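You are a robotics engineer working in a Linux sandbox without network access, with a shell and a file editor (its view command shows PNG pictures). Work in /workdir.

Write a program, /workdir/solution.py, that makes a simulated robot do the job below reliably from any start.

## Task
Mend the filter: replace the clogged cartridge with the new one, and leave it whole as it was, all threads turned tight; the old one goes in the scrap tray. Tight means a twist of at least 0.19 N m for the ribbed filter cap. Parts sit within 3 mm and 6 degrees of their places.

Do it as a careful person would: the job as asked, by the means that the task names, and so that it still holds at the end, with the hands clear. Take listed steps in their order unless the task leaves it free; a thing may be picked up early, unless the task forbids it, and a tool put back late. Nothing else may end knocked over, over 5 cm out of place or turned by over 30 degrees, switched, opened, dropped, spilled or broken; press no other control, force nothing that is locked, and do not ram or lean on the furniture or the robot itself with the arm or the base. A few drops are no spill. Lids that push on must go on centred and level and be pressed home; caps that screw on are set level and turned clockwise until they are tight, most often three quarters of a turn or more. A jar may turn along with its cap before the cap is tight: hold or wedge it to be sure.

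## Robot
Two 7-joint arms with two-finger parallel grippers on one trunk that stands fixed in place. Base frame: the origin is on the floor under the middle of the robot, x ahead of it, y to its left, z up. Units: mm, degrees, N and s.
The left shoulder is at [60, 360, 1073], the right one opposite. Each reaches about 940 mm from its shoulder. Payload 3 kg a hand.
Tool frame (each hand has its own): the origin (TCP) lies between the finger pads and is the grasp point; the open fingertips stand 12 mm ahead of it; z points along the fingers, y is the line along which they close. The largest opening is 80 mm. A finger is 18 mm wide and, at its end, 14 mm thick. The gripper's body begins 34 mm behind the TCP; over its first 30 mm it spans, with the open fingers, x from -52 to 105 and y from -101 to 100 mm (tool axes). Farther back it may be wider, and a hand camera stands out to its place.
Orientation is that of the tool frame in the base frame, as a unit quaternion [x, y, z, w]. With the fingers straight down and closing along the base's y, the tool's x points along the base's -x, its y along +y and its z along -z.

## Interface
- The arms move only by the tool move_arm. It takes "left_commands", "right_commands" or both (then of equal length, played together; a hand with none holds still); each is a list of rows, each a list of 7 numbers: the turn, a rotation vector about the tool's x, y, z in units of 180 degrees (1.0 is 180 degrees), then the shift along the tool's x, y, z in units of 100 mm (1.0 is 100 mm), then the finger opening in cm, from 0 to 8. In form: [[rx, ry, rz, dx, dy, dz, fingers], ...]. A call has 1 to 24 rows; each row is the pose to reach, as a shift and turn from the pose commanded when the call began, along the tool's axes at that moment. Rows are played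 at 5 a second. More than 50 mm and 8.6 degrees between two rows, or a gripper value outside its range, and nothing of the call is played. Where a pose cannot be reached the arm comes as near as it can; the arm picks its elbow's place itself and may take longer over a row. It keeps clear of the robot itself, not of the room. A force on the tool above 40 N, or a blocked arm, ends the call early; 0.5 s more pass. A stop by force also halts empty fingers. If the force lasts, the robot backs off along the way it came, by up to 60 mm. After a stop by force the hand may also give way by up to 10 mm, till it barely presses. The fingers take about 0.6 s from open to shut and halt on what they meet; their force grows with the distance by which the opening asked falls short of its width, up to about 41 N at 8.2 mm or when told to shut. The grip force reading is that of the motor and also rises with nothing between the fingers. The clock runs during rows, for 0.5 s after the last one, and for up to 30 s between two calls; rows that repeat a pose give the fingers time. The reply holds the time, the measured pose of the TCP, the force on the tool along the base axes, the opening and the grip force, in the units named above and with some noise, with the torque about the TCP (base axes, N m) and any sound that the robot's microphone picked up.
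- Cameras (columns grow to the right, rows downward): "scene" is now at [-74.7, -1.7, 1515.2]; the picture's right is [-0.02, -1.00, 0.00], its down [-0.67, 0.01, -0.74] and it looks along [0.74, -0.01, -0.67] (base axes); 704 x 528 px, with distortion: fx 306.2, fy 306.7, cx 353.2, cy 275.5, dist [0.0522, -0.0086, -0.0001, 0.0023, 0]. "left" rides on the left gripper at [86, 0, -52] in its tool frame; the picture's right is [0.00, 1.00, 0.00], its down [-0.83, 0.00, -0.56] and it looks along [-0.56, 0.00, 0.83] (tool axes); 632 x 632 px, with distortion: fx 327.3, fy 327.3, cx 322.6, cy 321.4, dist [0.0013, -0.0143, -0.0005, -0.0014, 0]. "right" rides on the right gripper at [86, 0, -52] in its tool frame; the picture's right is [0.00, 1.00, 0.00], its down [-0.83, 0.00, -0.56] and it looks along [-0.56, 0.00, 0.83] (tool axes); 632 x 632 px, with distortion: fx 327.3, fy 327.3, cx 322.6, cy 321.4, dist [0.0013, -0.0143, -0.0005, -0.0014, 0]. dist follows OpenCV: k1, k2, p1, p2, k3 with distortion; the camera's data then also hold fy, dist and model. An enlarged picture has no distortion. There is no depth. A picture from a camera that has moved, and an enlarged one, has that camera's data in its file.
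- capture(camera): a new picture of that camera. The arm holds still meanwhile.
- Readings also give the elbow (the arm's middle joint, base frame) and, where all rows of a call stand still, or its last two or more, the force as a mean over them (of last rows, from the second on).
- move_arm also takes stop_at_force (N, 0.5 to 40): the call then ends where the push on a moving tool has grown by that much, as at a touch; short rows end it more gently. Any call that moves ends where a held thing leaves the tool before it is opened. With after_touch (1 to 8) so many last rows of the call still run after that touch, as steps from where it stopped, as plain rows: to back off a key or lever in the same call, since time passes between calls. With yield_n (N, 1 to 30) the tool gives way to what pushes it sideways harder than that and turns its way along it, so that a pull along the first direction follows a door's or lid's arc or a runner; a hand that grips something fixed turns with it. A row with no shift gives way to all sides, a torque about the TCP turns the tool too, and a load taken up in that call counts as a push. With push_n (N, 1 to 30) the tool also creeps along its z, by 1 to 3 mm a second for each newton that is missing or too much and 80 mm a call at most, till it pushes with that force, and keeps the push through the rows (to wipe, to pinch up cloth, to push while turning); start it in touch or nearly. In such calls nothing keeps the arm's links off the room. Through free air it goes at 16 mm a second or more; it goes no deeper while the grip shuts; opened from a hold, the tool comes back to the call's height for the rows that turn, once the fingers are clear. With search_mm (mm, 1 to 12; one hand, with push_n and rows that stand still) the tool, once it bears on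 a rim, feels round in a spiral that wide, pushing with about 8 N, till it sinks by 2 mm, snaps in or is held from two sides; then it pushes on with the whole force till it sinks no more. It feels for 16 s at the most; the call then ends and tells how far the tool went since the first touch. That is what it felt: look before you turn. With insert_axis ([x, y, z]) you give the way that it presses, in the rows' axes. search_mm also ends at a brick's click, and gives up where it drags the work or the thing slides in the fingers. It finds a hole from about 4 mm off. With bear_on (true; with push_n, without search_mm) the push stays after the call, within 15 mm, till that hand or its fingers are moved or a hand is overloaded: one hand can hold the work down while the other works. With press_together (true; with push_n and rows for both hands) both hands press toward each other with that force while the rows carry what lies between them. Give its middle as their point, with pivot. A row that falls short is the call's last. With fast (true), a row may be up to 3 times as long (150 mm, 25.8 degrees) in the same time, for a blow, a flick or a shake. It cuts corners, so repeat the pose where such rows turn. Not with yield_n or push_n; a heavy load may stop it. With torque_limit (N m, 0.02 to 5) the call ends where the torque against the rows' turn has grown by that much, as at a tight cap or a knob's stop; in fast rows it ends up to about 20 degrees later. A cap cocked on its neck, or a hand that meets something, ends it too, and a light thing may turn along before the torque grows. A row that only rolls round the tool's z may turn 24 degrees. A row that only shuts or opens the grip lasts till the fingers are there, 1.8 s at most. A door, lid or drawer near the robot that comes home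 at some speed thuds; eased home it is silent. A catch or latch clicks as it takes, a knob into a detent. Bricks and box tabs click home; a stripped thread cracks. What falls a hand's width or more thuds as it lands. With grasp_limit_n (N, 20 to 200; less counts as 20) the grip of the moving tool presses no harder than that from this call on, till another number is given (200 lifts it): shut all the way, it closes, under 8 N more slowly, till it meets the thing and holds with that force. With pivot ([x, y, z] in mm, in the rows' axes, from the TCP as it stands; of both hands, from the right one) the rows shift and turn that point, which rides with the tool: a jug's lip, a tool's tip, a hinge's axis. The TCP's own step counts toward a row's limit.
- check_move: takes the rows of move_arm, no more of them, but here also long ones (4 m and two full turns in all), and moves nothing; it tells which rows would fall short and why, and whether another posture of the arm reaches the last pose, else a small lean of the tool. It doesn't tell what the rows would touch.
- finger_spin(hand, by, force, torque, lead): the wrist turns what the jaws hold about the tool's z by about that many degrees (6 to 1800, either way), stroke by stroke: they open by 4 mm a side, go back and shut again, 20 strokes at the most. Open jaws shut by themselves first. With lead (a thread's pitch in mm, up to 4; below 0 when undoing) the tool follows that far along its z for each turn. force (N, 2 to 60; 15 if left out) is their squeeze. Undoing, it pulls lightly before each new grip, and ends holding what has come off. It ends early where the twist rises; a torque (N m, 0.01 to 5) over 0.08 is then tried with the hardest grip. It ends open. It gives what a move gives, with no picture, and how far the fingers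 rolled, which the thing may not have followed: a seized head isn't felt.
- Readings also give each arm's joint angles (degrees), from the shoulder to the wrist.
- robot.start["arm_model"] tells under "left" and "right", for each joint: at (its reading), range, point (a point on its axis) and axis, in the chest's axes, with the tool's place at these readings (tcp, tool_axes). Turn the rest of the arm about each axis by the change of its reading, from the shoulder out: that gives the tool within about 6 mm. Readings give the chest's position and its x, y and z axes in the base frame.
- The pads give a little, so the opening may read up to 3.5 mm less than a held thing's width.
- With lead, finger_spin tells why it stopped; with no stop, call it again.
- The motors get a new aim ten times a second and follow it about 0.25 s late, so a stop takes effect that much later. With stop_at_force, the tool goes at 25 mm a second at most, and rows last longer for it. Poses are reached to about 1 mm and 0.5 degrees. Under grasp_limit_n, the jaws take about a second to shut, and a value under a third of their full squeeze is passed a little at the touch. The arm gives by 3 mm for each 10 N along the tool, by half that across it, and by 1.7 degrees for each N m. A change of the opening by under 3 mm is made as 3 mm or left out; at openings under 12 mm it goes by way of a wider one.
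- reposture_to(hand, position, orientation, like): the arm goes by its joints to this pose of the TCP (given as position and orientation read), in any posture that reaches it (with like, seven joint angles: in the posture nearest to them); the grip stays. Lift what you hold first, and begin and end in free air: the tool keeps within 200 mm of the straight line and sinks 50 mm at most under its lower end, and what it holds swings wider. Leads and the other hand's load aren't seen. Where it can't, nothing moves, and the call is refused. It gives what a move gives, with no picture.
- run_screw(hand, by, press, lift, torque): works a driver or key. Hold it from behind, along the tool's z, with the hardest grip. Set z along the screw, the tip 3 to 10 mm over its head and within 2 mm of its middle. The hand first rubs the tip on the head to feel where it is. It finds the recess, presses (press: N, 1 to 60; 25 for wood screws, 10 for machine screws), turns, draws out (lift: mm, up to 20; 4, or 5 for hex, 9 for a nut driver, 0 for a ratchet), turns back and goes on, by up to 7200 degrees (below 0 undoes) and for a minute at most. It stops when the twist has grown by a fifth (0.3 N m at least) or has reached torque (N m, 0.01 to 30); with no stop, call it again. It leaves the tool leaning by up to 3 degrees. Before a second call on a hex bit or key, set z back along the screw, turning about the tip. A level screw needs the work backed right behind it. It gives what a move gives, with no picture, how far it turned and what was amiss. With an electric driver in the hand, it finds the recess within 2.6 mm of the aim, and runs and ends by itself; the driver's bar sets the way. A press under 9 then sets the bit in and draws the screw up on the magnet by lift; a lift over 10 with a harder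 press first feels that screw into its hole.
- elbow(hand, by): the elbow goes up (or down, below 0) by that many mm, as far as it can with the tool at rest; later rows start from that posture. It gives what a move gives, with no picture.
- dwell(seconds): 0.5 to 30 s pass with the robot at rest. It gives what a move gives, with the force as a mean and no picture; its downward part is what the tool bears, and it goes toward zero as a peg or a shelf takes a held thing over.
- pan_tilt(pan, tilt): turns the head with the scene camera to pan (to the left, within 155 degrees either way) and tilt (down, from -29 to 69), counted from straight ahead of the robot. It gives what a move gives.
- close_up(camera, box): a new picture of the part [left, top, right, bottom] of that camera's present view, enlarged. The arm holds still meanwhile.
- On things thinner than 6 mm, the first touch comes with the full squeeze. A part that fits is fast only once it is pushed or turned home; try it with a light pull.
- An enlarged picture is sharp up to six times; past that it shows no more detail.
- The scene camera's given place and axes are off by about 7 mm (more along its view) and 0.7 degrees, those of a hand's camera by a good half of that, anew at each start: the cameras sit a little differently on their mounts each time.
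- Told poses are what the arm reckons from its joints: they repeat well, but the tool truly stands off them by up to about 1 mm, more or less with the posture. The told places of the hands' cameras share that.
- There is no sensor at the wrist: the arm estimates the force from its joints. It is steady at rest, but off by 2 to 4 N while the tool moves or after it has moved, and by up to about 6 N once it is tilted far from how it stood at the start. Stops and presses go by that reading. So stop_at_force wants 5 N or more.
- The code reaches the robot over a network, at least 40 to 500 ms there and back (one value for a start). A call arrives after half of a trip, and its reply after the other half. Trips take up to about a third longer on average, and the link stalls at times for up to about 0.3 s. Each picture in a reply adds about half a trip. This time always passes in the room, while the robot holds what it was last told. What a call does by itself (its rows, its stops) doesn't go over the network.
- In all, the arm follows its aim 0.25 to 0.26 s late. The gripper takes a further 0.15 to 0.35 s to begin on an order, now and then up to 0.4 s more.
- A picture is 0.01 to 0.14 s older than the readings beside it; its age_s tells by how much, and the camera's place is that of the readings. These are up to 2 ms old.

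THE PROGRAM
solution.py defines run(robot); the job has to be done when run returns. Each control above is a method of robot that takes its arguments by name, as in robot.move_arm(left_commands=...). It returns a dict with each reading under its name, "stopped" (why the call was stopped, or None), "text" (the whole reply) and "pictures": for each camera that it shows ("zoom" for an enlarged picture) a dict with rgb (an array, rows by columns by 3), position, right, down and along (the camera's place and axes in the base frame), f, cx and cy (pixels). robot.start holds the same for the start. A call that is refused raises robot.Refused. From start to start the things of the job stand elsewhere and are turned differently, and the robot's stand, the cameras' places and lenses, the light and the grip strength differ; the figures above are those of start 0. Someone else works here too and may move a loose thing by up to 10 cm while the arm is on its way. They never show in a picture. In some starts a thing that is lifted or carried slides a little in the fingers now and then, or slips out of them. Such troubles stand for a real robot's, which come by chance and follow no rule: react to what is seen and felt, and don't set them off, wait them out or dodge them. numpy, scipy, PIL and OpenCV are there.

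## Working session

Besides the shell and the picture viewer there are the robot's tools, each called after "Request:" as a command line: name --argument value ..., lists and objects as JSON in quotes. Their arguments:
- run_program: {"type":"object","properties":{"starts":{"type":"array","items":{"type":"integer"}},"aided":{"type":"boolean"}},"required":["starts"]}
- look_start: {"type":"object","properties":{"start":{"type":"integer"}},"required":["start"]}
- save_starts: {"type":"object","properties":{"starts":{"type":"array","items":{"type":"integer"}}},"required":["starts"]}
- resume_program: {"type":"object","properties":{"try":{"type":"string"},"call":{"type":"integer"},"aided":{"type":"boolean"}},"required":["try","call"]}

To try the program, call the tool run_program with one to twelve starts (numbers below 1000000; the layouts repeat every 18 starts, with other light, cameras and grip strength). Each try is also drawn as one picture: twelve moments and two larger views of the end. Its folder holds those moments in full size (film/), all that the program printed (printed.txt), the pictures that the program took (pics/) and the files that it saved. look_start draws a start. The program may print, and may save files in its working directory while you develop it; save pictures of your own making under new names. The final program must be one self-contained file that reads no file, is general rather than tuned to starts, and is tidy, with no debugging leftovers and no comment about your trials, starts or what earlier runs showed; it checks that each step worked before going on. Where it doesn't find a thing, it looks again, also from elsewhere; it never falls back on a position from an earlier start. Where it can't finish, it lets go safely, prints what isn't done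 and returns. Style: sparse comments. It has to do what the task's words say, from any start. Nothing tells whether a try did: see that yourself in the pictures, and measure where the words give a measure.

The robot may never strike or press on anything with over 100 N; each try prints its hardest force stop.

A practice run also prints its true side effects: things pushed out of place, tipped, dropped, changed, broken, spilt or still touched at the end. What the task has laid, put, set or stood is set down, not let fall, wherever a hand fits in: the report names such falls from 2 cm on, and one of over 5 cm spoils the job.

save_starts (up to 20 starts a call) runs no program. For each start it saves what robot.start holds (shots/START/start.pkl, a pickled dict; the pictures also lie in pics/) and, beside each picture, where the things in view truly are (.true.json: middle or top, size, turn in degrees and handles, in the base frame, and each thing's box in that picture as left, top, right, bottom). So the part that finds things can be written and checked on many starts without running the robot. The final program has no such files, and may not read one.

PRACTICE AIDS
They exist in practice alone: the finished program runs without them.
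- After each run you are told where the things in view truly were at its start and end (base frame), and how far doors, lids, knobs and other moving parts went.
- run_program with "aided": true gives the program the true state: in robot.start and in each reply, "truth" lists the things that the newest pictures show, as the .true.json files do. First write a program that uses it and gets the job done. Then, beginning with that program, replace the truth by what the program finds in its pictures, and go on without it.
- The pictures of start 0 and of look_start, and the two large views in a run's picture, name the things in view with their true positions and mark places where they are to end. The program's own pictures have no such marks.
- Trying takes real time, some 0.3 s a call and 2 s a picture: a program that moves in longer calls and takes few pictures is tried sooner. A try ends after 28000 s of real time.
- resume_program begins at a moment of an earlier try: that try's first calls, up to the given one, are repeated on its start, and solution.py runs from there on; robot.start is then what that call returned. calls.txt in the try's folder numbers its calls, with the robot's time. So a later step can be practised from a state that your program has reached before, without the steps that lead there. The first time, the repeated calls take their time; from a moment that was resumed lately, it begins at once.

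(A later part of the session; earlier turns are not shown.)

Request:
run_program --starts '[16,34,52,27,39,28,18,25,29,31,32,35]'

```text
start 16: the program ran to its end; ended at 584 s after 320 calls; force stops 0; side effects: none; picture: runs/040_start16/film.png
truly, at the start (base frame, mm): washer filter body middle [790.0, -137.0, 802.0], turned -141.0 degrees; cartridge middle [633.0, -98.0, 794.0], turned -146.0 degrees; ribbed filter cap middle [790.0, -137.0, 882.0], turned -141.0 degrees; clogged cartridge middle [790.0, -137.0, 837.0], turned -141.0 degrees; scrap tray top [720.0, 210.0, 744.0], turned -90.0 degrees; scrap tray middle [720.0, 210.0, 757.0], turned -90.0 degrees
truly, at the end (base frame, mm): washer filter body middle [790.0, -137.0, 802.0], turned -141.0 degrees; cartridge middle [790.0, -137.0, 837.0], turned -160.0 degrees; ribbed filter cap middle [790.0, -137.0, 882.0], turned -152.0 degrees; clogged cartridge middle [727.0, 221.0, 798.0], turned -120.0 degrees; scrap tray top [720.0, 210.0, 744.0], turned -90.0 degrees
[320 584s] The filter is mended.
[320 584s] cpu 29 clock 583.9 MB 398

start 34: the program ran to its end; ended at 645 s after 321 calls; force stops 0; side effects: none; picture: runs/040_start34/film.png
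truly, at the start (base frame, mm): washer filter body middle [790.0, -137.0, 802.0], turned -141.0 degrees; cartridge middle [633.0, -98.0, 794.0], turned -146.0 degrees; ribbed filter cap middle [790.0, -137.0, 882.0], turned -141.0 degrees; clogged cartridge middle [790.0, -137.0, 837.0], turned -141.0 degrees; scrap tray top [720.0, 210.0, 744.0], turned -90.0 degrees
truly, at the end (base frame, mm): washer filter body middle [790.0, -137.0, 802.0], turned -141.0 degrees; cartridge middle [790.0, -136.0, 837.0], turned -156.0 degrees; ribbed filter cap middle [790.0, -137.0, 882.0], turned -153.0 degrees; clogged cartridge middle [725.0, 220.0, 798.0], turned -125.0 degrees; scrap tray top [720.0, 210.0, 744.0], turned -90.0 degrees
[321 645s] The filter is mended.
[321 645s] cpu 30 clock 644.8 MB 398

start 52: the program ran to its end; ended at 637 s after 321 calls; force stops 0; side effects: none; picture: runs/040_start52/film.png
truly, at the start (base frame, mm): washer filter body middle [790.0, -137.0, 802.0], turned -141.0 degrees; cartridge middle [633.0, -98.0, 794.0], turned -146.0 degrees; ribbed filter cap middle [790.0, -137.0, 882.0], turned -141.0 degrees; clogged cartridge middle [790.0, -137.0, 837.0], turned -141.0 degrees; scrap tray top [720.0, 210.0, 744.0], turned -90.0 degrees; scrap tray middle [720.0, 210.0, 757.0], turned -90.0 degrees
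truly, at the end (base frame, mm): washer filter body middle [790.0, -137.0, 802.0], turned -141.0 degrees; cartridge middle [789.0, -137.0, 837.0], turned -145.0 degrees; ribbed filter cap middle [790.0, -137.0, 882.0], turned -167.0 degrees; clogged cartridge middle [720.0, 225.0, 798.0], turned -125.0 degrees; scrap tray top [720.0, 210.0, 744.0], turned -90.0 degrees
[321 637s] The filter is mended.
[321 637s] cpu 29 clock 637.2 MB 398

start 27: the program ran to its end; ended at 606 s after 322 calls; force stops 0; side effects: none; picture: runs/040_start27/film.png
truly, at the start (base frame, mm): washer filter body middle [807.0, -108.0, 802.0], turned -63.0 degrees; cartridge middle [664.0, -138.0, 794.0], turned 28.0 degrees; ribbed filter cap middle [807.0, -108.0, 882.0], turned -63.0 degrees; clogged cartridge middle [807.0, -108.0, 837.0], turned -63.0 degrees; scrap tray top [770.0, 360.0, 744.0], turned -90.0 degrees
truly, at the end (base frame, mm): washer filter body middle [807.0, -109.0, 802.0], turned -63.0 degrees; cartridge middle [807.0, -109.0, 837.0], turned 25.0 degrees; ribbed filter cap middle [807.0, -109.0, 882.0], turned -54.0 degrees; clogged cartridge middle [774.0, 364.0, 798.0], turned -30.0 degrees; scrap tray top [770.0, 360.0, 744.0], turned -90.0 degrees
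[322 606s] The filter is mended.
[322 606s] cpu 30 clock 606.3 MB 398

start 39: the program ran to its end; ended at 579 s after 322 calls; force stops 0; side effects: none; picture: runs/040_start39/film.png
truly, at the start (base frame, mm): washer filter body middle [759.0, -148.0, 802.0], turned -152.0 degrees; cartridge middle [719.0, -304.0, 794.0], turned 58.0 degrees; ribbed filter cap middle [759.0, -148.0, 882.0], turned -152.0 degrees; clogged cartridge middle [759.0, -148.0, 837.0], turned -152.0 degrees; scrap tray top [720.0, 260.0, 744.0], turned -90.0 degrees; scrap tray middle [720.0, 260.0, 757.0], turned -90.0 degrees
truly, at the end (base frame, mm): washer filter body middle [759.0, -148.0, 802.0], turned -152.0 degrees; cartridge middle [759.0, -148.0, 837.0], turned 65.0 degrees; ribbed filter cap middle [759.0, -148.0, 882.0], turned -108.0 degrees; clogged cartridge middle [726.0, 262.0, 798.0], turned -125.0 degrees; scrap tray top [720.0, 260.0, 744.0], turned -90.0 degrees
[322 579s] The filter is mended.
[322 579s] cpu 29 clock 578.6 MB 398

start 28: the program ran to its end; ended at 1716 s after 690 calls; force stops 0; side effects: none; picture: runs/040_start28/film.png
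truly, at the start (base frame, mm): washer filter body middle [738.0, 26.0, 802.0], turned -122.0 degrees; cartridge middle [886.0, -87.0, 794.0], turned -103.0 degrees; ribbed filter cap middle [738.0, 26.0, 882.0], turned -122.0 degrees; clogged cartridge middle [738.0, 26.0, 837.0], turned -122.0 degrees; scrap tray top [670.0, 360.0, 744.0], turned -90.0 degrees; scrap tray middle [670.0, 360.0, 757.0], turned -90.0 degrees
truly, at the end (base frame, mm): washer filter body middle [738.0, 27.0, 802.0], turned -122.0 degrees; cartridge middle [903.0, -12.0, 757.0], turned 11.0 degrees; cartridge stopper middle [677.0, 363.0, 857.0], turned -91.0 degrees; ribbed filter cap middle [731.0, -180.0, 773.0], turned -152.0 degrees; clogged cartridge middle [677.0, 363.0, 798.0], turned -93.0 degrees; scrap tray top [670.0, 360.0, 744.0], turned -90.0 degrees; scrap tray middle [670.0, 360.0, 757.0], turned -90.0 degrees
[172 315s]       stop: stopped in row 5 (right hand): the held thing left the tool; the commanded pose is now the measured one
[172 315s] Trouble: the new cartridge slipped out of the fingers.
[230 445s] Trouble: the new cartridge is nowhere to be seen.
[291 588s] Trouble: the new cartridge is nowhere to be seen.
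[347 724s] Trouble: the new cartridge is nowhere to be seen.
[403 864s] Trouble: the new cartridge is nowhere to be seen.
[456 1003s] Trouble: the new cartridge is nowhere to be seen.
[513 1147s] Trouble: the new cartridge is nowhere to be seen.
[609 1380s] Trouble: the new cartridge cannot be gripped where it is.
[624 1438s] Trouble: the new cartridge cannot be gripped where it is.
[639 1497s] Trouble: the new cartridge cannot be gripped where it is.
[654 1556s] Trouble: the new cartridge cannot be gripped where it is.
[669 1614s] Trouble: the new cartridge cannot be gripped where it is.
[684 1673s] Trouble: the new cartridge cannot be gripped where it is.
[690 1716s] Not done: insert new, insert stopper, put cap on, tighten, check.
[690 1716s] cpu 900 clock 1716.2 MB 398

start 18: the program ran to its end; ended at 630 s after 332 calls; force stops 0; side effects: none; picture: runs/040_start18/film.png
truly, at the start (base frame, mm): washer filter body middle [741.0, -124.0, 802.0], turned -112.0 degrees; cartridge middle [674.0, -344.0, 794.0], turned -13.0 degrees; ribbed filter cap middle [741.0, -124.0, 882.0], turned -112.0 degrees; clogged cartridge middle [741.0, -124.0, 837.0], turned -112.0 degrees; scrap tray top [670.0, 260.0, 744.0], turned -90.0 degrees; scrap tray middle [670.0, 260.0, 757.0], turned -90.0 degrees
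truly, at the end (base frame, mm): washer filter body middle [741.0, -124.0, 802.0], turned -111.0 degrees; cartridge middle [741.0, -125.0, 837.0], turned -9.0 degrees; ribbed filter cap middle [741.0, -124.0, 882.0], turned -112.0 degrees; clogged cartridge middle [674.0, 273.0, 798.0], turned -85.0 degrees; scrap tray top [670.0, 260.0, 744.0], turned -90.0 degrees
[332 630s] The filter is mended.
[332 630s] cpu 29 clock 629.6 MB 399

start 25: the program ran to its end; ended at 603 s after 328 calls; force stops 0; side effects: none; picture: runs/040_start25/film.png
truly, at the start (base frame, mm): washer filter body middle [560.0, -1.0, 802.0], turned -71.0 degrees; cartridge middle [658.0, -366.0, 794.0], turned 113.0 degrees; ribbed filter cap middle [560.0, -1.0, 882.0], turned -71.0 degrees; clogged cartridge middle [560.0, -1.0, 837.0], turned -71.0 degrees; scrap tray top [570.0, 310.0, 744.0], turned -90.0 degrees; scrap tray middle [570.0, 310.0, 757.0], turned -90.0 degrees; filter leaflet middle [876.0, -160.0, 873.0], turned -110.0 degrees
truly, at the end (base frame, mm): washer filter body middle [560.0, -1.0, 802.0], turned -72.0 degrees; cartridge middle [560.0, -1.0, 837.0], turned 145.0 degrees; ribbed filter cap middle [560.0, -1.0, 882.0], turned -78.0 degrees; clogged cartridge middle [567.0, 315.0, 798.0], turned -36.0 degrees; scrap tray top [570.0, 310.0, 744.0], turned -90.0 degrees; scrap tray middle [570.0, 310.0, 757.0], turned -90.0 degrees
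[328 603s] The filter is mended.
[328 603s] cpu 28 clock 603.0 MB 399

start 29: the program ran to its end; ended at 600 s after 323 calls; force stops 0; side effects: none; picture: runs/040_start29/film.png
truly, at the start (base frame, mm): washer filter body middle [725.0, -40.0, 802.0], turned -174.0 degrees; cartridge middle [622.0, -254.0, 794.0], turned 5.0 degrees; ribbed filter cap middle [725.0, -40.0, 882.0], turned -174.0 degrees; clogged cartridge middle [725.0, -40.0, 837.0], turned -174.0 degrees; scrap tray top [670.0, 260.0, 744.0], turned -90.0 degrees; scrap tray middle [670.0, 260.0, 757.0], turned -90.0 degrees
truly, at the end (base frame, mm): washer filter body middle [724.0, -40.0, 802.0], turned -174.0 degrees; cartridge middle [724.0, -40.0, 837.0], turned 34.0 degrees; ribbed filter cap middle [724.0, -40.0, 882.0], turned -30.0 degrees; clogged cartridge middle [673.0, 267.0, 798.0], turned -160.0 degrees; scrap tray top [670.0, 260.0, 744.0], turned -90.0 degrees
[323 600s] The filter is mended.
[323 600s] cpu 29 clock 600.0 MB 398

start 31: the program ran to its end; ended at 622 s after 329 calls; force stops 0; side effects: none; picture: runs/040_start31/film.png
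truly, at the start (base frame, mm): washer filter body middle [686.0, 8.0, 802.0], turned -77.0 degrees; cartridge middle [647.0, -194.0, 794.0], turned -155.0 degrees; ribbed filter cap middle [686.0, 8.0, 882.0], turned -77.0 degrees; clogged cartridge middle [686.0, 8.0, 837.0], turned -77.0 degrees; scrap tray top [620.0, 310.0, 744.0], turned -90.0 degrees; scrap tray middle [620.0, 310.0, 757.0], turned -90.0 degrees
truly, at the end (base frame, mm): washer filter body middle [686.0, 8.0, 802.0], turned -77.0 degrees; cartridge middle [686.0, 8.0, 837.0], turned -147.0 degrees; ribbed filter cap middle [686.0, 8.0, 882.0], turned -111.0 degrees; clogged cartridge middle [627.0, 317.0, 798.0], turned -42.0 degrees; scrap tray top [620.0, 310.0, 744.0], turned -90.0 degrees; scrap tray middle [620.0, 310.0, 757.0], turned -90.0 degrees
[329 622s] The filter is mended.
[329 622s] cpu 29 clock 621.8 MB 398

start 32: the program ran to its end; ended at 614 s after 316 calls; force stops 0; side effects: none; picture: runs/040_start32/film.png
truly, at the start (base frame, mm): washer filter body middle [655.0, 52.0, 802.0], turned -103.0 degrees; cartridge middle [605.0, -134.0, 794.0], turned -36.0 degrees; ribbed filter cap middle [655.0, 52.0, 882.0], turned -103.0 degrees; clogged cartridge middle [655.0, 52.0, 837.0], turned -103.0 degrees; scrap tray top [670.0, 310.0, 744.0], turned -90.0 degrees; scrap tray middle [670.0, 310.0, 757.0], turned -90.0 degrees
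truly, at the end (base frame, mm): washer filter body middle [655.0, 52.0, 802.0], turned -103.0 degrees; cartridge middle [655.0, 52.0, 837.0], turned -17.0 degrees; ribbed filter cap middle [655.0, 52.0, 882.0], turned -43.0 degrees; clogged cartridge middle [672.0, 315.0, 798.0], turned -69.0 degrees; scrap tray top [670.0, 310.0, 744.0], turned -90.0 degrees; scrap tray middle [670.0, 310.0, 757.0], turned -90.0 degrees
[316 614s] The filter is mended.
[316 614s] cpu 30 clock 614.0 MB 398

start 35: the program ran to its end; ended at 595 s after 325 calls; force stops 0; side effects: none; picture: runs/040_start35/film.png
truly, at the start (base frame, mm): washer filter body middle [711.0, 54.0, 802.0], turned -82.0 degrees; cartridge middle [665.0, -172.0, 794.0], turned -38.0 degrees; ribbed filter cap middle [711.0, 54.0, 882.0], turned -82.0 degrees; clogged cartridge middle [711.0, 54.0, 837.0], turned -82.0 degrees; scrap tray top [720.0, 360.0, 744.0], turned -90.0 degrees; scrap tray middle [720.0, 360.0, 757.0], turned -90.0 degrees; filter leaflet middle [964.0, 151.0, 873.0], turned -78.0 degrees
truly, at the end (base frame, mm): washer filter body middle [711.0, 54.0, 802.0], turned -82.0 degrees; cartridge middle [711.0, 54.0, 837.0], turned -10.0 degrees; ribbed filter cap middle [711.0, 54.0, 882.0], turned 94.0 degrees; clogged cartridge middle [724.0, 370.0, 798.0], turned -58.0 degrees; scrap tray top [720.0, 360.0, 744.0], turned -90.0 degrees
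[325 595s] The filter is mended.
[325 595s] cpu 29 clock 595.1 MB 398
```

```bash
cd /workdir; ls; wc -l dev/*.py solution.py; ls runs | tail -20
```

```text
__pycache__
dev
pics
runs
shots
solution.py
start0
    53 dev/a_head.py
   111 dev/b_shapes.py
   239 dev/c_vision.py
    11 dev/calls.py
    16 dev/colstat.py
   164 dev/d_arm.py
   264 dev/e_world.py
    11 dev/elb.py
   524 dev/f_hands.py
   304 dev/g_job.py
    27 dev/kin.py
    42 dev/lv.py
    12 dev/mont.py
    11 dev/q5.py
    24 dev/slides.py
    12 dev/slip.py
     5 dev/strip.py
     7 dev/sub.py
    18 dev/t1.py
    36 dev/t2.py
    14 dev/t3.py
    12 dev/t4.py
    10 dev/t5.py
    18 dev/tv.py
    37 dev/x1.py
    17 dev/x2.py
     3 dev/x_cfg.py
    31 dev/x_drop.py
    18 dev/x_e1.py
    19 dev/x_exp.py
     1 dev/x_modes.py
    36 dev/x_push.py
    48 dev/xlib.py
    56 dev/z_dev.py
  1715 solution.py
  3926 total
038_start16
038_start3
038_start4
038_start6
038_start7
038_start8
038_start9
039_start16
040_start16
040_start18
040_start25
040_start27
040_start28
040_start29
040_start31
040_start32
040_start34
040_start35
040_start39
040_start52
```

```bash
cd /workdir; cat dev/a_head.py dev/b_shapes.py
```

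```text
"""Replaces the clogged cartridge of the washer filter. Units: mm, degrees, N."""
import itertools
import math
from collections import Counter, namedtuple

import cv2
import numpy as np
from scipy.spatial.transform import Rotation

UP = np.array([0.0, 0.0, 1.0])
norm = np.linalg.norm


def unit(v):
    return v / np.maximum(norm(v, axis=-1, keepdims=True), 1e-9)


def turn(vector):
    return Rotation.from_rotvec(vector, degrees=True).as_matrix()


def rotvec(rotation):
    return Rotation.from_matrix(rotation).as_rotvec(degrees=True)


def angle(a, b):
    return math.degrees(math.acos(np.clip(a @ b, -1, 1)))


def frame(axis):
    """Axes with z along the given one and y level."""
    y = unit(np.cross(UP, axis)) if norm(axis[:2]) > 1e-4 else np.array([0.0, 1.0, 0.0])
    return np.column_stack([np.cross(y, axis), y, axis])


def swing(a, b):
    """The shortest rotation vector that takes direction a to b."""
    return unit(np.cross(a, b)) * angle(a, b)


def pointing(yaw, tilt=0.0):
    """Tool axes with the fingers down, leaning by tilt toward the direction yaw."""
    return turn(UP * yaw) @ turn([0, -tilt, 0]) @ np.diag([-1.0, 1.0, -1.0])


def ramp(x, low, high):
    return np.clip((x - low) / (high - low), 0, 1)


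class Trouble(Exception):
    """A step did not work out and has to be tried afresh."""


# ---------------------------------------------------------------- shapes

class Shape:
    """A round solid made of pieces: (colour, outline as (radius, height) pairs).
    leans: the angles from upright at which it can rest on a table."""

    def __init__(self, name, leans, *pieces):
        self.name, self.leans = name, leans
        self.members = {self: 0.0}
        self.pieces = [(colour, np.array(line, float)) for colour, line in pieces]
        self.corners = np.vstack([line for _, line in self.pieces])
        self.radius, self.height = self.corners.max(0)
        self.section = np.zeros((int(self.height * 4) + 24, int(self.radius * 4) + 24), np.uint8)
        for _, line in self.pieces:
            cv2.fillPoly(self.section, [np.int32(np.round(line * 4) + [0, 12])], 1)
        self.section = cv2.erode(self.section, np.ones((5, 5), np.uint8)) > 0

    def under(self, other, height):
        """This shape and another that stands on it at that height, taken as one."""
        both = Shape(self.name, (0,), *self.pieces, *[(c, line + [0, height]) for c, line in other.pieces])
        both.members = {**self.members, other: height}
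        return both


class Part(namedtuple("Part", "shape foot axis")):
    """A shape somewhere in the room."""

    def point(self, height):
        return self.foot + height * self.axis

    @property
    def middle(self):
        return self.point(self.shape.height / 2)

    @property
    def top(self):
        return self.point(self.shape.height)

    @property
    def lean(self):
        return angle(self.axis, UP)

    def shifted(self, shift):
        return self._replace(foot=self.foot + shift)

    def flipped(self):
        return Part(self.shape, self.top, -self.axis)

    def carrying(self, shape, height):
        return Part(shape, self.point(height), self.axis)

    def surface(self):
        """A few points all over the outside."""
        a = np.arange(0, 6.2, np.pi / 6)
        ring = np.column_stack([np.cos(a), np.sin(a)]) @ frame(self.axis).T[:2] * self.shape.radius
        return np.vstack([self.point(h) + ring for h in np.linspace(0, self.shape.height, 4)])

    def contains(self, points):
        d = points - self.foot
        h = d @ self.axis
        r = np.sqrt(np.maximum(np.einsum("...i,...i", d, d) - h * h, 0))
        rows, columns = self.shape.section.shape
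        return self.shape.section[np.clip(h * 4 + 12.5, 0, rows - 1).astype(int),
                                  np.minimum(r * 4 + 0.5, columns - 1).astype(int)]

    def edges(self, eye, spacing):
        """Points on the rims and flanks as seen from eye, with their tangents and colours."""
        axes = frame(self.axis)
        e = (eye - self.foot) @ axes
        bearing, distance = math.atan2(e[1], e[0]), max(math.hypot(e[0], e[1]), 1e-6)
        points, tangents, colours = [], [], []
        for colour, line in self.shape.pieces:
            if colour is None:
                continue
            before = sum(map(len, points))
            for r, h in line[line[:, 0] > 0]:
                a = bearing + np.linspace(0, 2 * np.pi, int(6.3 * r / spacing) + 6, endpoint=False)
                points.append(np.column_stack([r * np.cos(a), r * np.sin(a), np.full_like(a, h)]))
                tangents.append(np.column_stack([-np.sin(a), np.cos(a), 0 * a]))
            for (r0, h0), (r1, h1) in zip(line, line[1:]):
                if h1 - h0 < 3:
                    continue
                cosine = (r0 + (r1 - r0) / (h1 - h0) * (e[2] - h0)) / distance
                for side in (-1, 1) if abs(cosine) < 1 else ():
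                    a = bearing + side * math.acos(cosine)
                    p, q = (np.array([r * math.cos(a), r * math.sin(a), h]) for r, h in ((r0, h0), (r1, h1)))
                    t = np.linspace(0, 1, int((h1 - h0) / spacing) + 3)[1:-1, None]
                    points.append(p + t * (q - p))
                    tangents.append(0 * t + unit(q - p))
            colours += [colour] * (sum(map(len, points)) - before)
        return np.vstack(points) @ axes.T + self.foot, np.vstack(tangents) @ axes.T, np.array(colours)


BLUE, WHITE, BROWN, BLACK, RED, GREEN = range(6)
CARTRIDGE_OUTLINE = [(6.5, 0), (16.8, 0.5), (16.8, 107.3), (6.5, 108.1)]
NEW = Shape("new cartridge", (0, 90), (WHITE, CARTRIDGE_OUTLINE))
OLD = Shape("old cartridge", (0, 90), (BROWN, CARTRIDGE_OUTLINE))
CAP = Shape("cap", (0, 90, 180),
            (BLUE, [(23, 0), (27.1, 0), (27.1, 60), (23.8, 66), (0, 66), (0, 63), (22.9, 63)]))
STOPPER = Shape("stopper", (0, 37, 120, 180),
                (BLACK, [(0, 0), (5.7, 0), (5.7, 8), (16.3, 8.1), (16.2, 12), (7.9, 12.1), (7.8, 26.7), (0, 27)]))
BODY = Shape("filter", (0,),
             (BLUE, [(0, 10), (28.2, 10), (28.2, 40.5), (0, 41)]),
             (None, [(0, 0), (22, 0), (22, 105), (0, 105)]),
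             (BLUE, [(19.6, 105.2), (26.8, 105.1), (26.9, 108.9), (22.1, 109), (22.1, 124.7), (20.1, 125.1)]))
# Heights of the parts' feet in the whole filter.
SEATS = {OLD: 43.0, NEW: 43.0, STOPPER: 143.0, CAP: 109.0}
THREAD, PITCH = 9.0, 3.0
CLOSED = BODY.under(CAP, SEATS[CAP])
```

```bash
cd /workdir; cat dev/c_vision.py dev/d_arm.py
```

```text
# ---------------------------------------------------------------- vision

Edges = namedtuple("Edges", "points normals colours outer")


def sample(image, pixels):
    flat = np.float32(pixels).reshape(-1, pixels.shape[-2], 2)
    values = cv2.remap(image, flat, None, cv2.INTER_LINEAR, borderMode=cv2.BORDER_REPLICATE)
    return values.reshape(pixels.shape[:-1] + image.shape[2:])


class Camera:
    """What is learnt about a camera: how it sits on its mount, and the table's colour in it."""

    def __init__(self, name):
        self.name = name
        self.error = np.zeros(6)
        self.table_colour = None


class View:
    """A picture with its geometry and colour classes. jaws: pose and opening of its hand."""

    def __init__(self, camera, picture, jaws=None):
        self.camera, self.jaws = camera, jaws
        self.told_eye = np.array(picture["position"], float)
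        self.told_axes = np.column_stack([picture[k] for k in ("right", "down", "along")])
        self.f = np.array([picture["f"], picture.get("fy", picture["f"])])
        self.centre = np.array([picture["cx"], picture["cy"]])
        self.dist = picture.get("dist", np.zeros(5))
        rgb = np.float32(picture["rgb"])
        self.size = np.array(rgb.shape[1::-1])
        self.tone = np.sqrt(rgb + 4) * 16
        self.blurred = {}
        smooth = cv2.GaussianBlur(rgb, (0, 0), 0.9) + 4
        u, v = (np.log(smooth[..., k] / smooth[..., 1]) for k in (0, 2))
        greenish = (u < -0.12) & (v < -0.1)
        if camera.table_colour is None or greenish.mean() > 0.1:
            camera.table_colour = np.median(smooth[greenish], 0)
        red, green, blue = camera.table_colour
        u, v = u - math.log(red / green) - 0.24, v - math.log(blue / green) - 0.14
        light = smooth.max(2) / green
        is_blue = ramp(v - u, 0.22, 0.38) * ramp(v, 0.05, 0.2)
        grey = ramp(u, -0.18, -0.1) * ramp(v, -0.35, -0.2) * (1 - is_blue)
        self.classes = np.float32(np.dstack([
            is_blue,
            grey * ramp(u, 0.35, 0.2) * ramp(light, 0.4, 0.6),
            ramp(u, 0.12, 0.28) * ramp(v + 0.45 * u, 0.05, -0.1),
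            np.maximum(grey * ramp(u, 0.85, 0.65) * ramp(light, 0.8, 0.6), ramp(smooth.mean(2) / green, 0.3, 0.2)),
            ramp(u, 0.6, 0.8) * ramp(v, -0.55, -0.4),
            ramp(u, -0.1, -0.16) * ramp(v, 0.05, -0.03)]))

    def pose(self, error=None):
        error = self.camera.error if error is None else error
        return self.told_eye + self.told_axes @ error[:3], self.told_axes @ turn(error[3:])

    @property
    def eye(self):
        return self.pose()[0]

    def project(self, points, error=None):
        eye, axes = self.pose(error)
        c = (points - eye) @ axes
        x, y = (np.clip(c[..., k] / np.maximum(c[..., 2], 1), -1.6, 1.6) for k in (0, 1))
        k1, k2, p1, p2, k3 = self.dist
        r2 = x * x + y * y
        radial = 1 + r2 * (k1 + r2 * (k2 + r2 * k3))
        return np.stack([x * radial + 2 * p1 * x * y + p2 * (r2 + 2 * x * x),
                         y * radial + 2 * p2 * x * y + p1 * (r2 + 2 * y * y)], -1) * self.f + self.centre

    def shows(self, pixels):
        return ((pixels > 2) & (pixels < self.size - 3)).all(-1)

    def scale(self, point):
        """Pixels to the mm at that point."""
        eye, axes = self.pose()
        return self.f[0] / max((point - eye) @ axes[:, 2], 30)

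    def soft(self, sigma):
        sigma = 0.6 * 1.2 ** round(math.log(max(sigma / 0.6, 1), 1.2))
        if sigma not in self.blurred:
            self.blurred = dict(list(self.blurred.items())[-2:])
            self.blurred[sigma] = cv2.GaussianBlur(self.tone, (0, 0), sigma)
        return self.blurred[sigma]

    def in_hand(self, points):
        position, axes, opening = self.jaws
        x, y, z = np.moveaxis((points - position) @ axes, -1, 0)
        y = np.abs(y) - opening / 2
        finger = (abs(x) < 11) & (z < 13) & (y > 0.5) & (y < 17 + 0.8 * np.maximum(-z - 5, 0))
        return finger | ((z < -33) & (abs(x) < 35) & (y < 70))

    def edges(self, part, others=(), spacing=2.5, depth=125):
        """The part's edges that can be seen here; normals of outer ones point away from it."""
        eye = self.eye
        points, tangents, colours = part.edges(eye, spacing)
        rays = unit(eye - points)
        steps = np.arange(1.0, depth, 1.5)[:, None]
        ahead = points[:, None] + steps * rays[:, None]
        hidden = part.contains(ahead).any(1)
        for other in others:
            hidden |= other.contains(ahead).any(1)
        if self.jaws:
            hidden |= self.in_hand(ahead[:, ::2][:, :25]).any(1)
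        points, tangents, colours, rays = (a[~hidden] for a in (points, tangents, colours, rays))
        normals = unit(np.cross(tangents, rays))
        line = np.arange(-110, 110, 2.0)[:, None] * rays[:, None]

        def covered(offset):
            return part.contains((points + offset * normals)[:, None] + line).any(1)

        plus, minus = covered(2), covered(-2)
        normals[plus] *= -1
        return Edges(points, normals, colours, (plus != minus) & ~covered(0.1))

    def has_in_sight(self, part, others):
        """Whether a fair share of the part's outline is in the picture and not hidden."""
        whole, rest = (self.edges(part, screens, 5, 280) for screens in ((), others))
        return self.shows(self.project(rest.points[rest.outer])).sum() > whole.outer.sum() / 3

    def across(self, edges):
        at = self.project(edges.points)
        return at, unit(self.project(edges.points + 0.1 * edges.normals) - at)

    def match(self, edges, shifts, reach):
        """For each shift of the part, how well its outline parts its colour from another."""
        edges = Edges(*(a[edges.outer] for a in edges))
        if len(edges.points) < 8:
            return np.zeros(len(shifts))
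        gap = max(reach * self.scale(edges.points.mean(0)), 1.2)
        step = gap * self.across(edges)[1]
        at = self.project(edges.points + shifts[:, None])
        image = self.soft(gap / 2.5)
        contrast = norm(sample(image, at + step) - sample(image, at - step), axis=-1)
        pixels = (np.clip(at + s * step + 0.5, 0, self.size - 1).astype(int) for s in (-1.8, -1, 1))
        deep, inside, outside = (self.classes[p[..., 1], p[..., 0], edges.colours] for p in pixels)
        seen = self.shows(at)
        merit = np.maximum(deep, inside) * np.maximum(contrast / (contrast + 25), 0.8 * (1 - outside)) * seen
        return merit.sum(1) / np.maximum(seen.sum(1), 0.7 * seen.shape[1])

    def trace(self, edges, reach):
        """The picture's own edges within reach: their pixels, directions and weights."""
        at, normals = self.across(edges)
        if not len(at):
            return at, normals, np.zeros(0)
        width = max(reach * self.scale(edges.points.mean(0)), 1.5)
        offsets = np.linspace(-width, width, 21)
        gap = max(width / 6, 0.7)
        pixels = at[:, None] + offsets[:, None] * normals[:, None]
        along = gap * 1.5 * normals[:, None, ::-1] * [1, -1]
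        image = self.soft(gap * 0.8)
        change = sum(sample(image, pixels + k * along + gap * normals[:, None])
                     - sample(image, pixels + k * along - gap * normals[:, None]) for k in (-1, 0, 1))
        strength = norm(change, axis=-1) / 3
        peaks = (strength[:, 1:-1] > strength[:, :-2]) & (strength[:, 1:-1] >= strength[:, 2:])
        best = np.argmax(peaks * strength[:, 1:-1] * np.exp(-(offsets[1:-1] / width) ** 2), 1) + 1
        rows = np.arange(len(at))
        a, b, c = (strength[rows, best + k] for k in (-1, 0, 1))
        found = offsets[best] + np.clip((a - c) / (2 * np.minimum(a - 2 * b + c, -1e-6)), -0.5, 0.5) * width / 10
        weights = peaks.any(1) * self.shows(at) * ramp(b, 3, 18)
        return at + found[:, None] * normals, normals, weights


def moved(part, change):
    rotation = turn(frame(part.axis)[:, :2] @ change[3:5])
    axis = rotation @ part.axis
    return Part(part.shape, part.middle + change[:3] - axis * part.shape.height / 2, axis), rotation


def fit(views, part, others=(), give=(10, 10, 10, 5, 5), reaches=(3, 2, 1, 0.7), camera=None):
    """Lays the part on the pictures' edges. give: how far its place (mm) and lean (degrees)
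    may be off. With camera, that camera's mounting error is found as well."""
    spread = np.r_[give, (4, 4, 4, 0.5, 0.5, 0.5) if camera else ()]
    first, x = part, np.r_[np.zeros(5), camera.error if camera else ()]
    for reach in reaches:
        traces = []
        for view in views:
            edges = view.edges(part, others)
            local = (edges.points - part.middle) @ moved(first, x)[1]
            traces.append((view, local, view.scale(part.middle), *view.trace(edges, reach)))
        weights = np.concatenate([t[-1] for t in traces])

        def misses(x):
            now, rotation = moved(first, x)
            return np.concatenate([
                ((view.project(local @ rotation.T + now.middle, x[5:] if view.camera is camera else None)
                  - found) * normals).sum(1) / scale for view, local, scale, found, normals, _ in traces])

        for _ in range(4):
            miss = misses(x)
            slopes = np.column_stack([(misses(x + 0.01 * e) - miss) / 0.01 for e in np.eye(len(x))])
            w = weights / (1 + (miss / (0.35 * reach)) ** 2) / reach ** 2
            x = x - np.linalg.solve(slopes.T * w @ slopes + np.diag(spread ** -2.0),
                                    slopes.T * w @ miss + x / spread ** 2)
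        part = moved(first, x)[0]
        if camera:
            camera.error = x[5:]
    return part


def merit(view, part, others=(), reach=1.2):
    return view.match(view.edges(part, others), np.zeros((1, 3)), reach)[0]


def mean_merit(views, part, others):
    return np.mean([merit(view, part, others) for view in views])


def likeness(views, part, others):
    """Like merit, but counts the inner edges too: they tell poses with the same outline apart."""
    return np.mean([merit(view, part, others) + view.trace(view.edges(part, others), 1)[2].mean() / 2
                    for view in views])


def slide(views, part, span, others=(), directions=np.eye(3)[:2]):
    """The part shifted by up to span along the directions to where it matches best."""
    while span > 2.5:
        line = np.linspace(-span, span, 17)
        shifts = np.array(list(itertools.product(line, repeat=len(directions)))) @ directions
        scores = sum(view.match(view.edges(part, others, 4), shifts, max(span / 8, 1.5)) for view in views)
        part = part.shifted(shifts[np.argmax(scores - 1e-4 * norm(shifts, axis=1))])
        span /= 4
    return part


def follow(views, part, others, span, directions):
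    """(merit, part): the part where it is expected or, if that matches clearly better, shifted and tilted."""
    def rated(start, give, reaches):
        found = fit(views, start, others, give, reaches)
        return mean_merit(views, found, others), found

    best, shifted = rated(part, (1, 1, 1, 2, 2), (2, 1, 0.7)), slide(views, part, span, others, directions)
    for lean, gain in ((2, 0.05), (12, 0.12)) if span else ():
        other = rated(shifted, (2, 2, 2, lean, lean), (5, 3, 2, 1, 0.7))
        if other[0] > best[0] + gain:
            best = other
    return best


# ---------------------------------------------------------------- arms

WRIST = 207.0


def pose_for(grip, part, axes):
    """The tool pose, close to those axes, that has the part where grip has it in the tool's axes."""
    axes = turn(swing(axes @ grip.axis, part.axis)) @ axes
    return part.foot - axes @ grip.foot, axes


class Arm:
    def __init__(self, robot, side):
        self.robot, self.side = robot, side
        self.model = {k: np.array(v, float) for k, v in robot.start["arm_model"][side].items()}
        self.chest = np.array(robot.start["chest position"], float)
        self.shoulder = self.chest + self.model["point"][0]
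        self.mirror = np.array([1, np.sign(self.shoulder[1]), 1])
        self.wrist_sense = np.sign(self.model["axis"][6] @ self.model["tool_axes"][2])
        self.camera = Camera(side)
        self.opening = 80.0
        self.held = self.held_width = None
        self.read(robot.start)
        self.aim = self.position, self.axes

    def read(self, reply):
        self.position, self.joints, self.torque, self.width, quaternion = (
            np.array(reply[f"{self.side}_{k}"], float)
            for k in ("position", "joint angles", "ft_torque", "grip_width", "orientation"))
        self.axes = Rotation.from_quat(quaternion).as_matrix()
        return reply

    def bearing(self, point):
        x, y = (point - self.shoulder)[:2]
        return math.degrees(math.atan2(y, x))

    def links(self, joints):
        """The joints' axes and points, and the tool's pose, at those angles."""
        m, rotation, shift, lines = self.model, np.eye(3), self.chest, []
        for axis, point, step in zip(m["axis"], m["point"], turn(unit(m["axis"]) * (joints - m["at"])[:, None])):
            lines.append((rotation @ axis, rotation @ point + shift))
            rotation, shift = rotation @ step, shift + rotation @ (point - step @ point)
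        return *np.swapaxes(lines, 0, 1), rotation @ m["tcp"] + shift, rotation @ m["tool_axes"].T

    def forearm(self, joints):
        """Points along the forearm and along the bar on its inner side."""
        spins, points = self.links(joints)[:2]
        line = np.linspace(*points[3:5], 10)
        return np.vstack([line, line[5:] - 58 * self.mirror[1] * spins[5]])

    def solve(self, position, axes):
        """Joint angles for a tool pose, or None where it is not comfortably within reach."""
        m = self.model
        if norm(position - WRIST * axes[:, 2] - self.shoulder) > 825:
            return None
        q = m["at"] * [1, 1, 0, 1, 0, 1, 1]
        for _ in range(40):
            spins, points, tool, tool_axes = self.links(q)
            miss = np.r_[position - tool, 250 * np.radians(rotvec(axes @ tool_axes.T))]
            if norm(miss) < 0.5:
                break
            jacobian = np.hstack([np.cross(spins, tool - points), 250 * spins]).T * [1, 1, 0.3, 1, 1, 1, 1]
            step = np.degrees(jacobian.T @ np.linalg.solve(jacobian @ jacobian.T + 100 * np.eye(6), miss))
            step *= [1, 1, 0.3, 1, 1, 1, 1]
            q += step * min(1, 25 / abs(step).max())
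        low, high = m["range"].T
        q[6] = (q[6] - low[6] + 16) % 360 + low[6] - 16
        margin = np.array([8, 8, 8, 6, 8, 8, 25])
        return q if norm(miss) < 0.5 and q[3] > 26 and ((q > low + margin) & (q < high - margin)).all() else None

    def commands(self, steps):
        """steps: (rotation vector, shift) in the tool's axes."""
        rows = [[*map(float, np.r_[np.divide(w, 180), np.divide(d, 100)]), self.opening / 10] for w, d in steps]
        return {self.side + "_commands": rows}

    def play(self, steps, **options):
        """Returns whether the move ended early."""
        reply = self.read(self.robot.move_arm(**self.commands(steps), **options))
        (position, axes), (rotation, shift) = self.aim, steps[-1]
        position, axes = position + axes @ shift, axes @ turn(rotation)
        stopped = bool(reply["stopped"]) or "out of reach" in reply["text"]
        trust = 1 if stopped else 0.3 if norm(shift) > 10 else 0
        self.aim = (position + trust * (self.position - position),
                    axes @ turn(trust * rotvec(axes.T @ self.axes)))
        if self.held and ("left the tool" in reply["text"] or self.width < self.held_width - 6):
            name, self.held = self.held.shape.name, None
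            raise Trouble(f"the {name} slipped out of the fingers")
        if "out of reach" in reply["text"] and "stop_at_force" not in options:
            raise Trouble(f"the {self.side} arm fell short")
        return stopped

    def jaws(self, opening, **options):
        if opening > 0:
            self.held = None
        self.opening = float(min(opening, 80))
        self.play([(0 * UP, 0 * UP)] * 2, **options)

    def way(self, position, axes):
        """The swing and the roll to those axes; the roll goes the way that the wrist allows."""
        relative = self.aim[1].T @ axes
        lean = swing(UP, relative[:, 2])
        roll = rotvec(turn(-lean) @ relative)[2]
        goal = self.solve(position, axes) if abs(roll) > 25 else None
        if goal is not None:
            roll += 360 * round(((goal[6] - self.joints[6]) * self.wrist_sense - roll) / 360)
        return lean, roll

    def move(self, position, axes=None, step=None, **options):
        """Goes straight to a pose by that many mm a row; by default, more gently with a load."""
        axes, step = self.aim[1] if axes is None else axes, step or (15 if self.held else 30)
        while True:
            shift = (position - self.aim[0]) @ self.aim[1]
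            lean, roll = self.way(position, axes)
            rows = max(norm(shift) / step, math.hypot(norm(lean), roll) / 6)
            share = min(1.0, 18 / max(rows, 1), 120 / max(abs(roll), 1))
            t = np.linspace(0, 1, math.ceil(rows * share * 1.2) + 1 + (rows < 1))[1:]
            steps = [(rotvec(turn(lean * k) @ turn(UP * roll * k)), shift * k)
                     for k in share * (t - np.sin(2 * np.pi * t) / 25)]
            stopped = self.play(steps + steps[-1:] * 2, **options)
            if stopped and not options:
                raise Trouble(f"the {self.side} arm was stopped")
            if stopped or share == 1:
                return stopped

    def rise(self, distance, step=15.0, **options):
        return self.move(self.aim[0] + UP * distance, step=step, **options)

    def can_follow(self, poses):
        steps, last = [], 0 * UP
        for position, axes in poses:
            short = rotvec(self.aim[1].T @ axes)
            last = min(short, short - 360 * unit(short), key=lambda w: norm(w - last))
            steps.append((last, (position - self.aim[0]) @ self.aim[1]))
        return "fall short" not in self.robot.check_move(**self.commands(steps))["text"]

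    def reposture(self, position, axes):
        """Goes by the joints to a pose, into the usual posture with the elbow on top."""
        joints = self.solve(position, axes)
        if joints is not None and abs(joints - self.joints).max() > 3:
            self.read(self.robot.reposture_to(hand=self.side, position=position.tolist(), like=joints.tolist(),
                                              orientation=Rotation.from_matrix(axes).as_quat().tolist()))
            self.aim = self.position, self.axes

    def roll(self, degrees, advance=0.0, rate=18.0, **options):
        t = np.linspace(0, 1, math.ceil(abs(degrees) / rate) + 1)[1:]
        return self.play([(UP * degrees * k, UP * advance * k) for k in np.r_[t, 1]], **options)

    @property
    def twist(self):
        """The torque with which the tool's clockwise roll is resisted."""
        return -self.torque @ self.axes[:, 2]

    @property
    def load(self):
        return Part(self.held.shape, self.position + self.axes @ self.held.foot, self.axes @ self.held.axis)

    def hold(self, part):
        self.held = Part(part.shape, (part.foot - self.position) @ self.axes, part.axis @ self.axes)

    def look(self):
        picture = self.robot.capture(camera=self.side)["pictures"][self.side]
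        return View(self.camera, picture, (self.position, self.axes, self.width))
```

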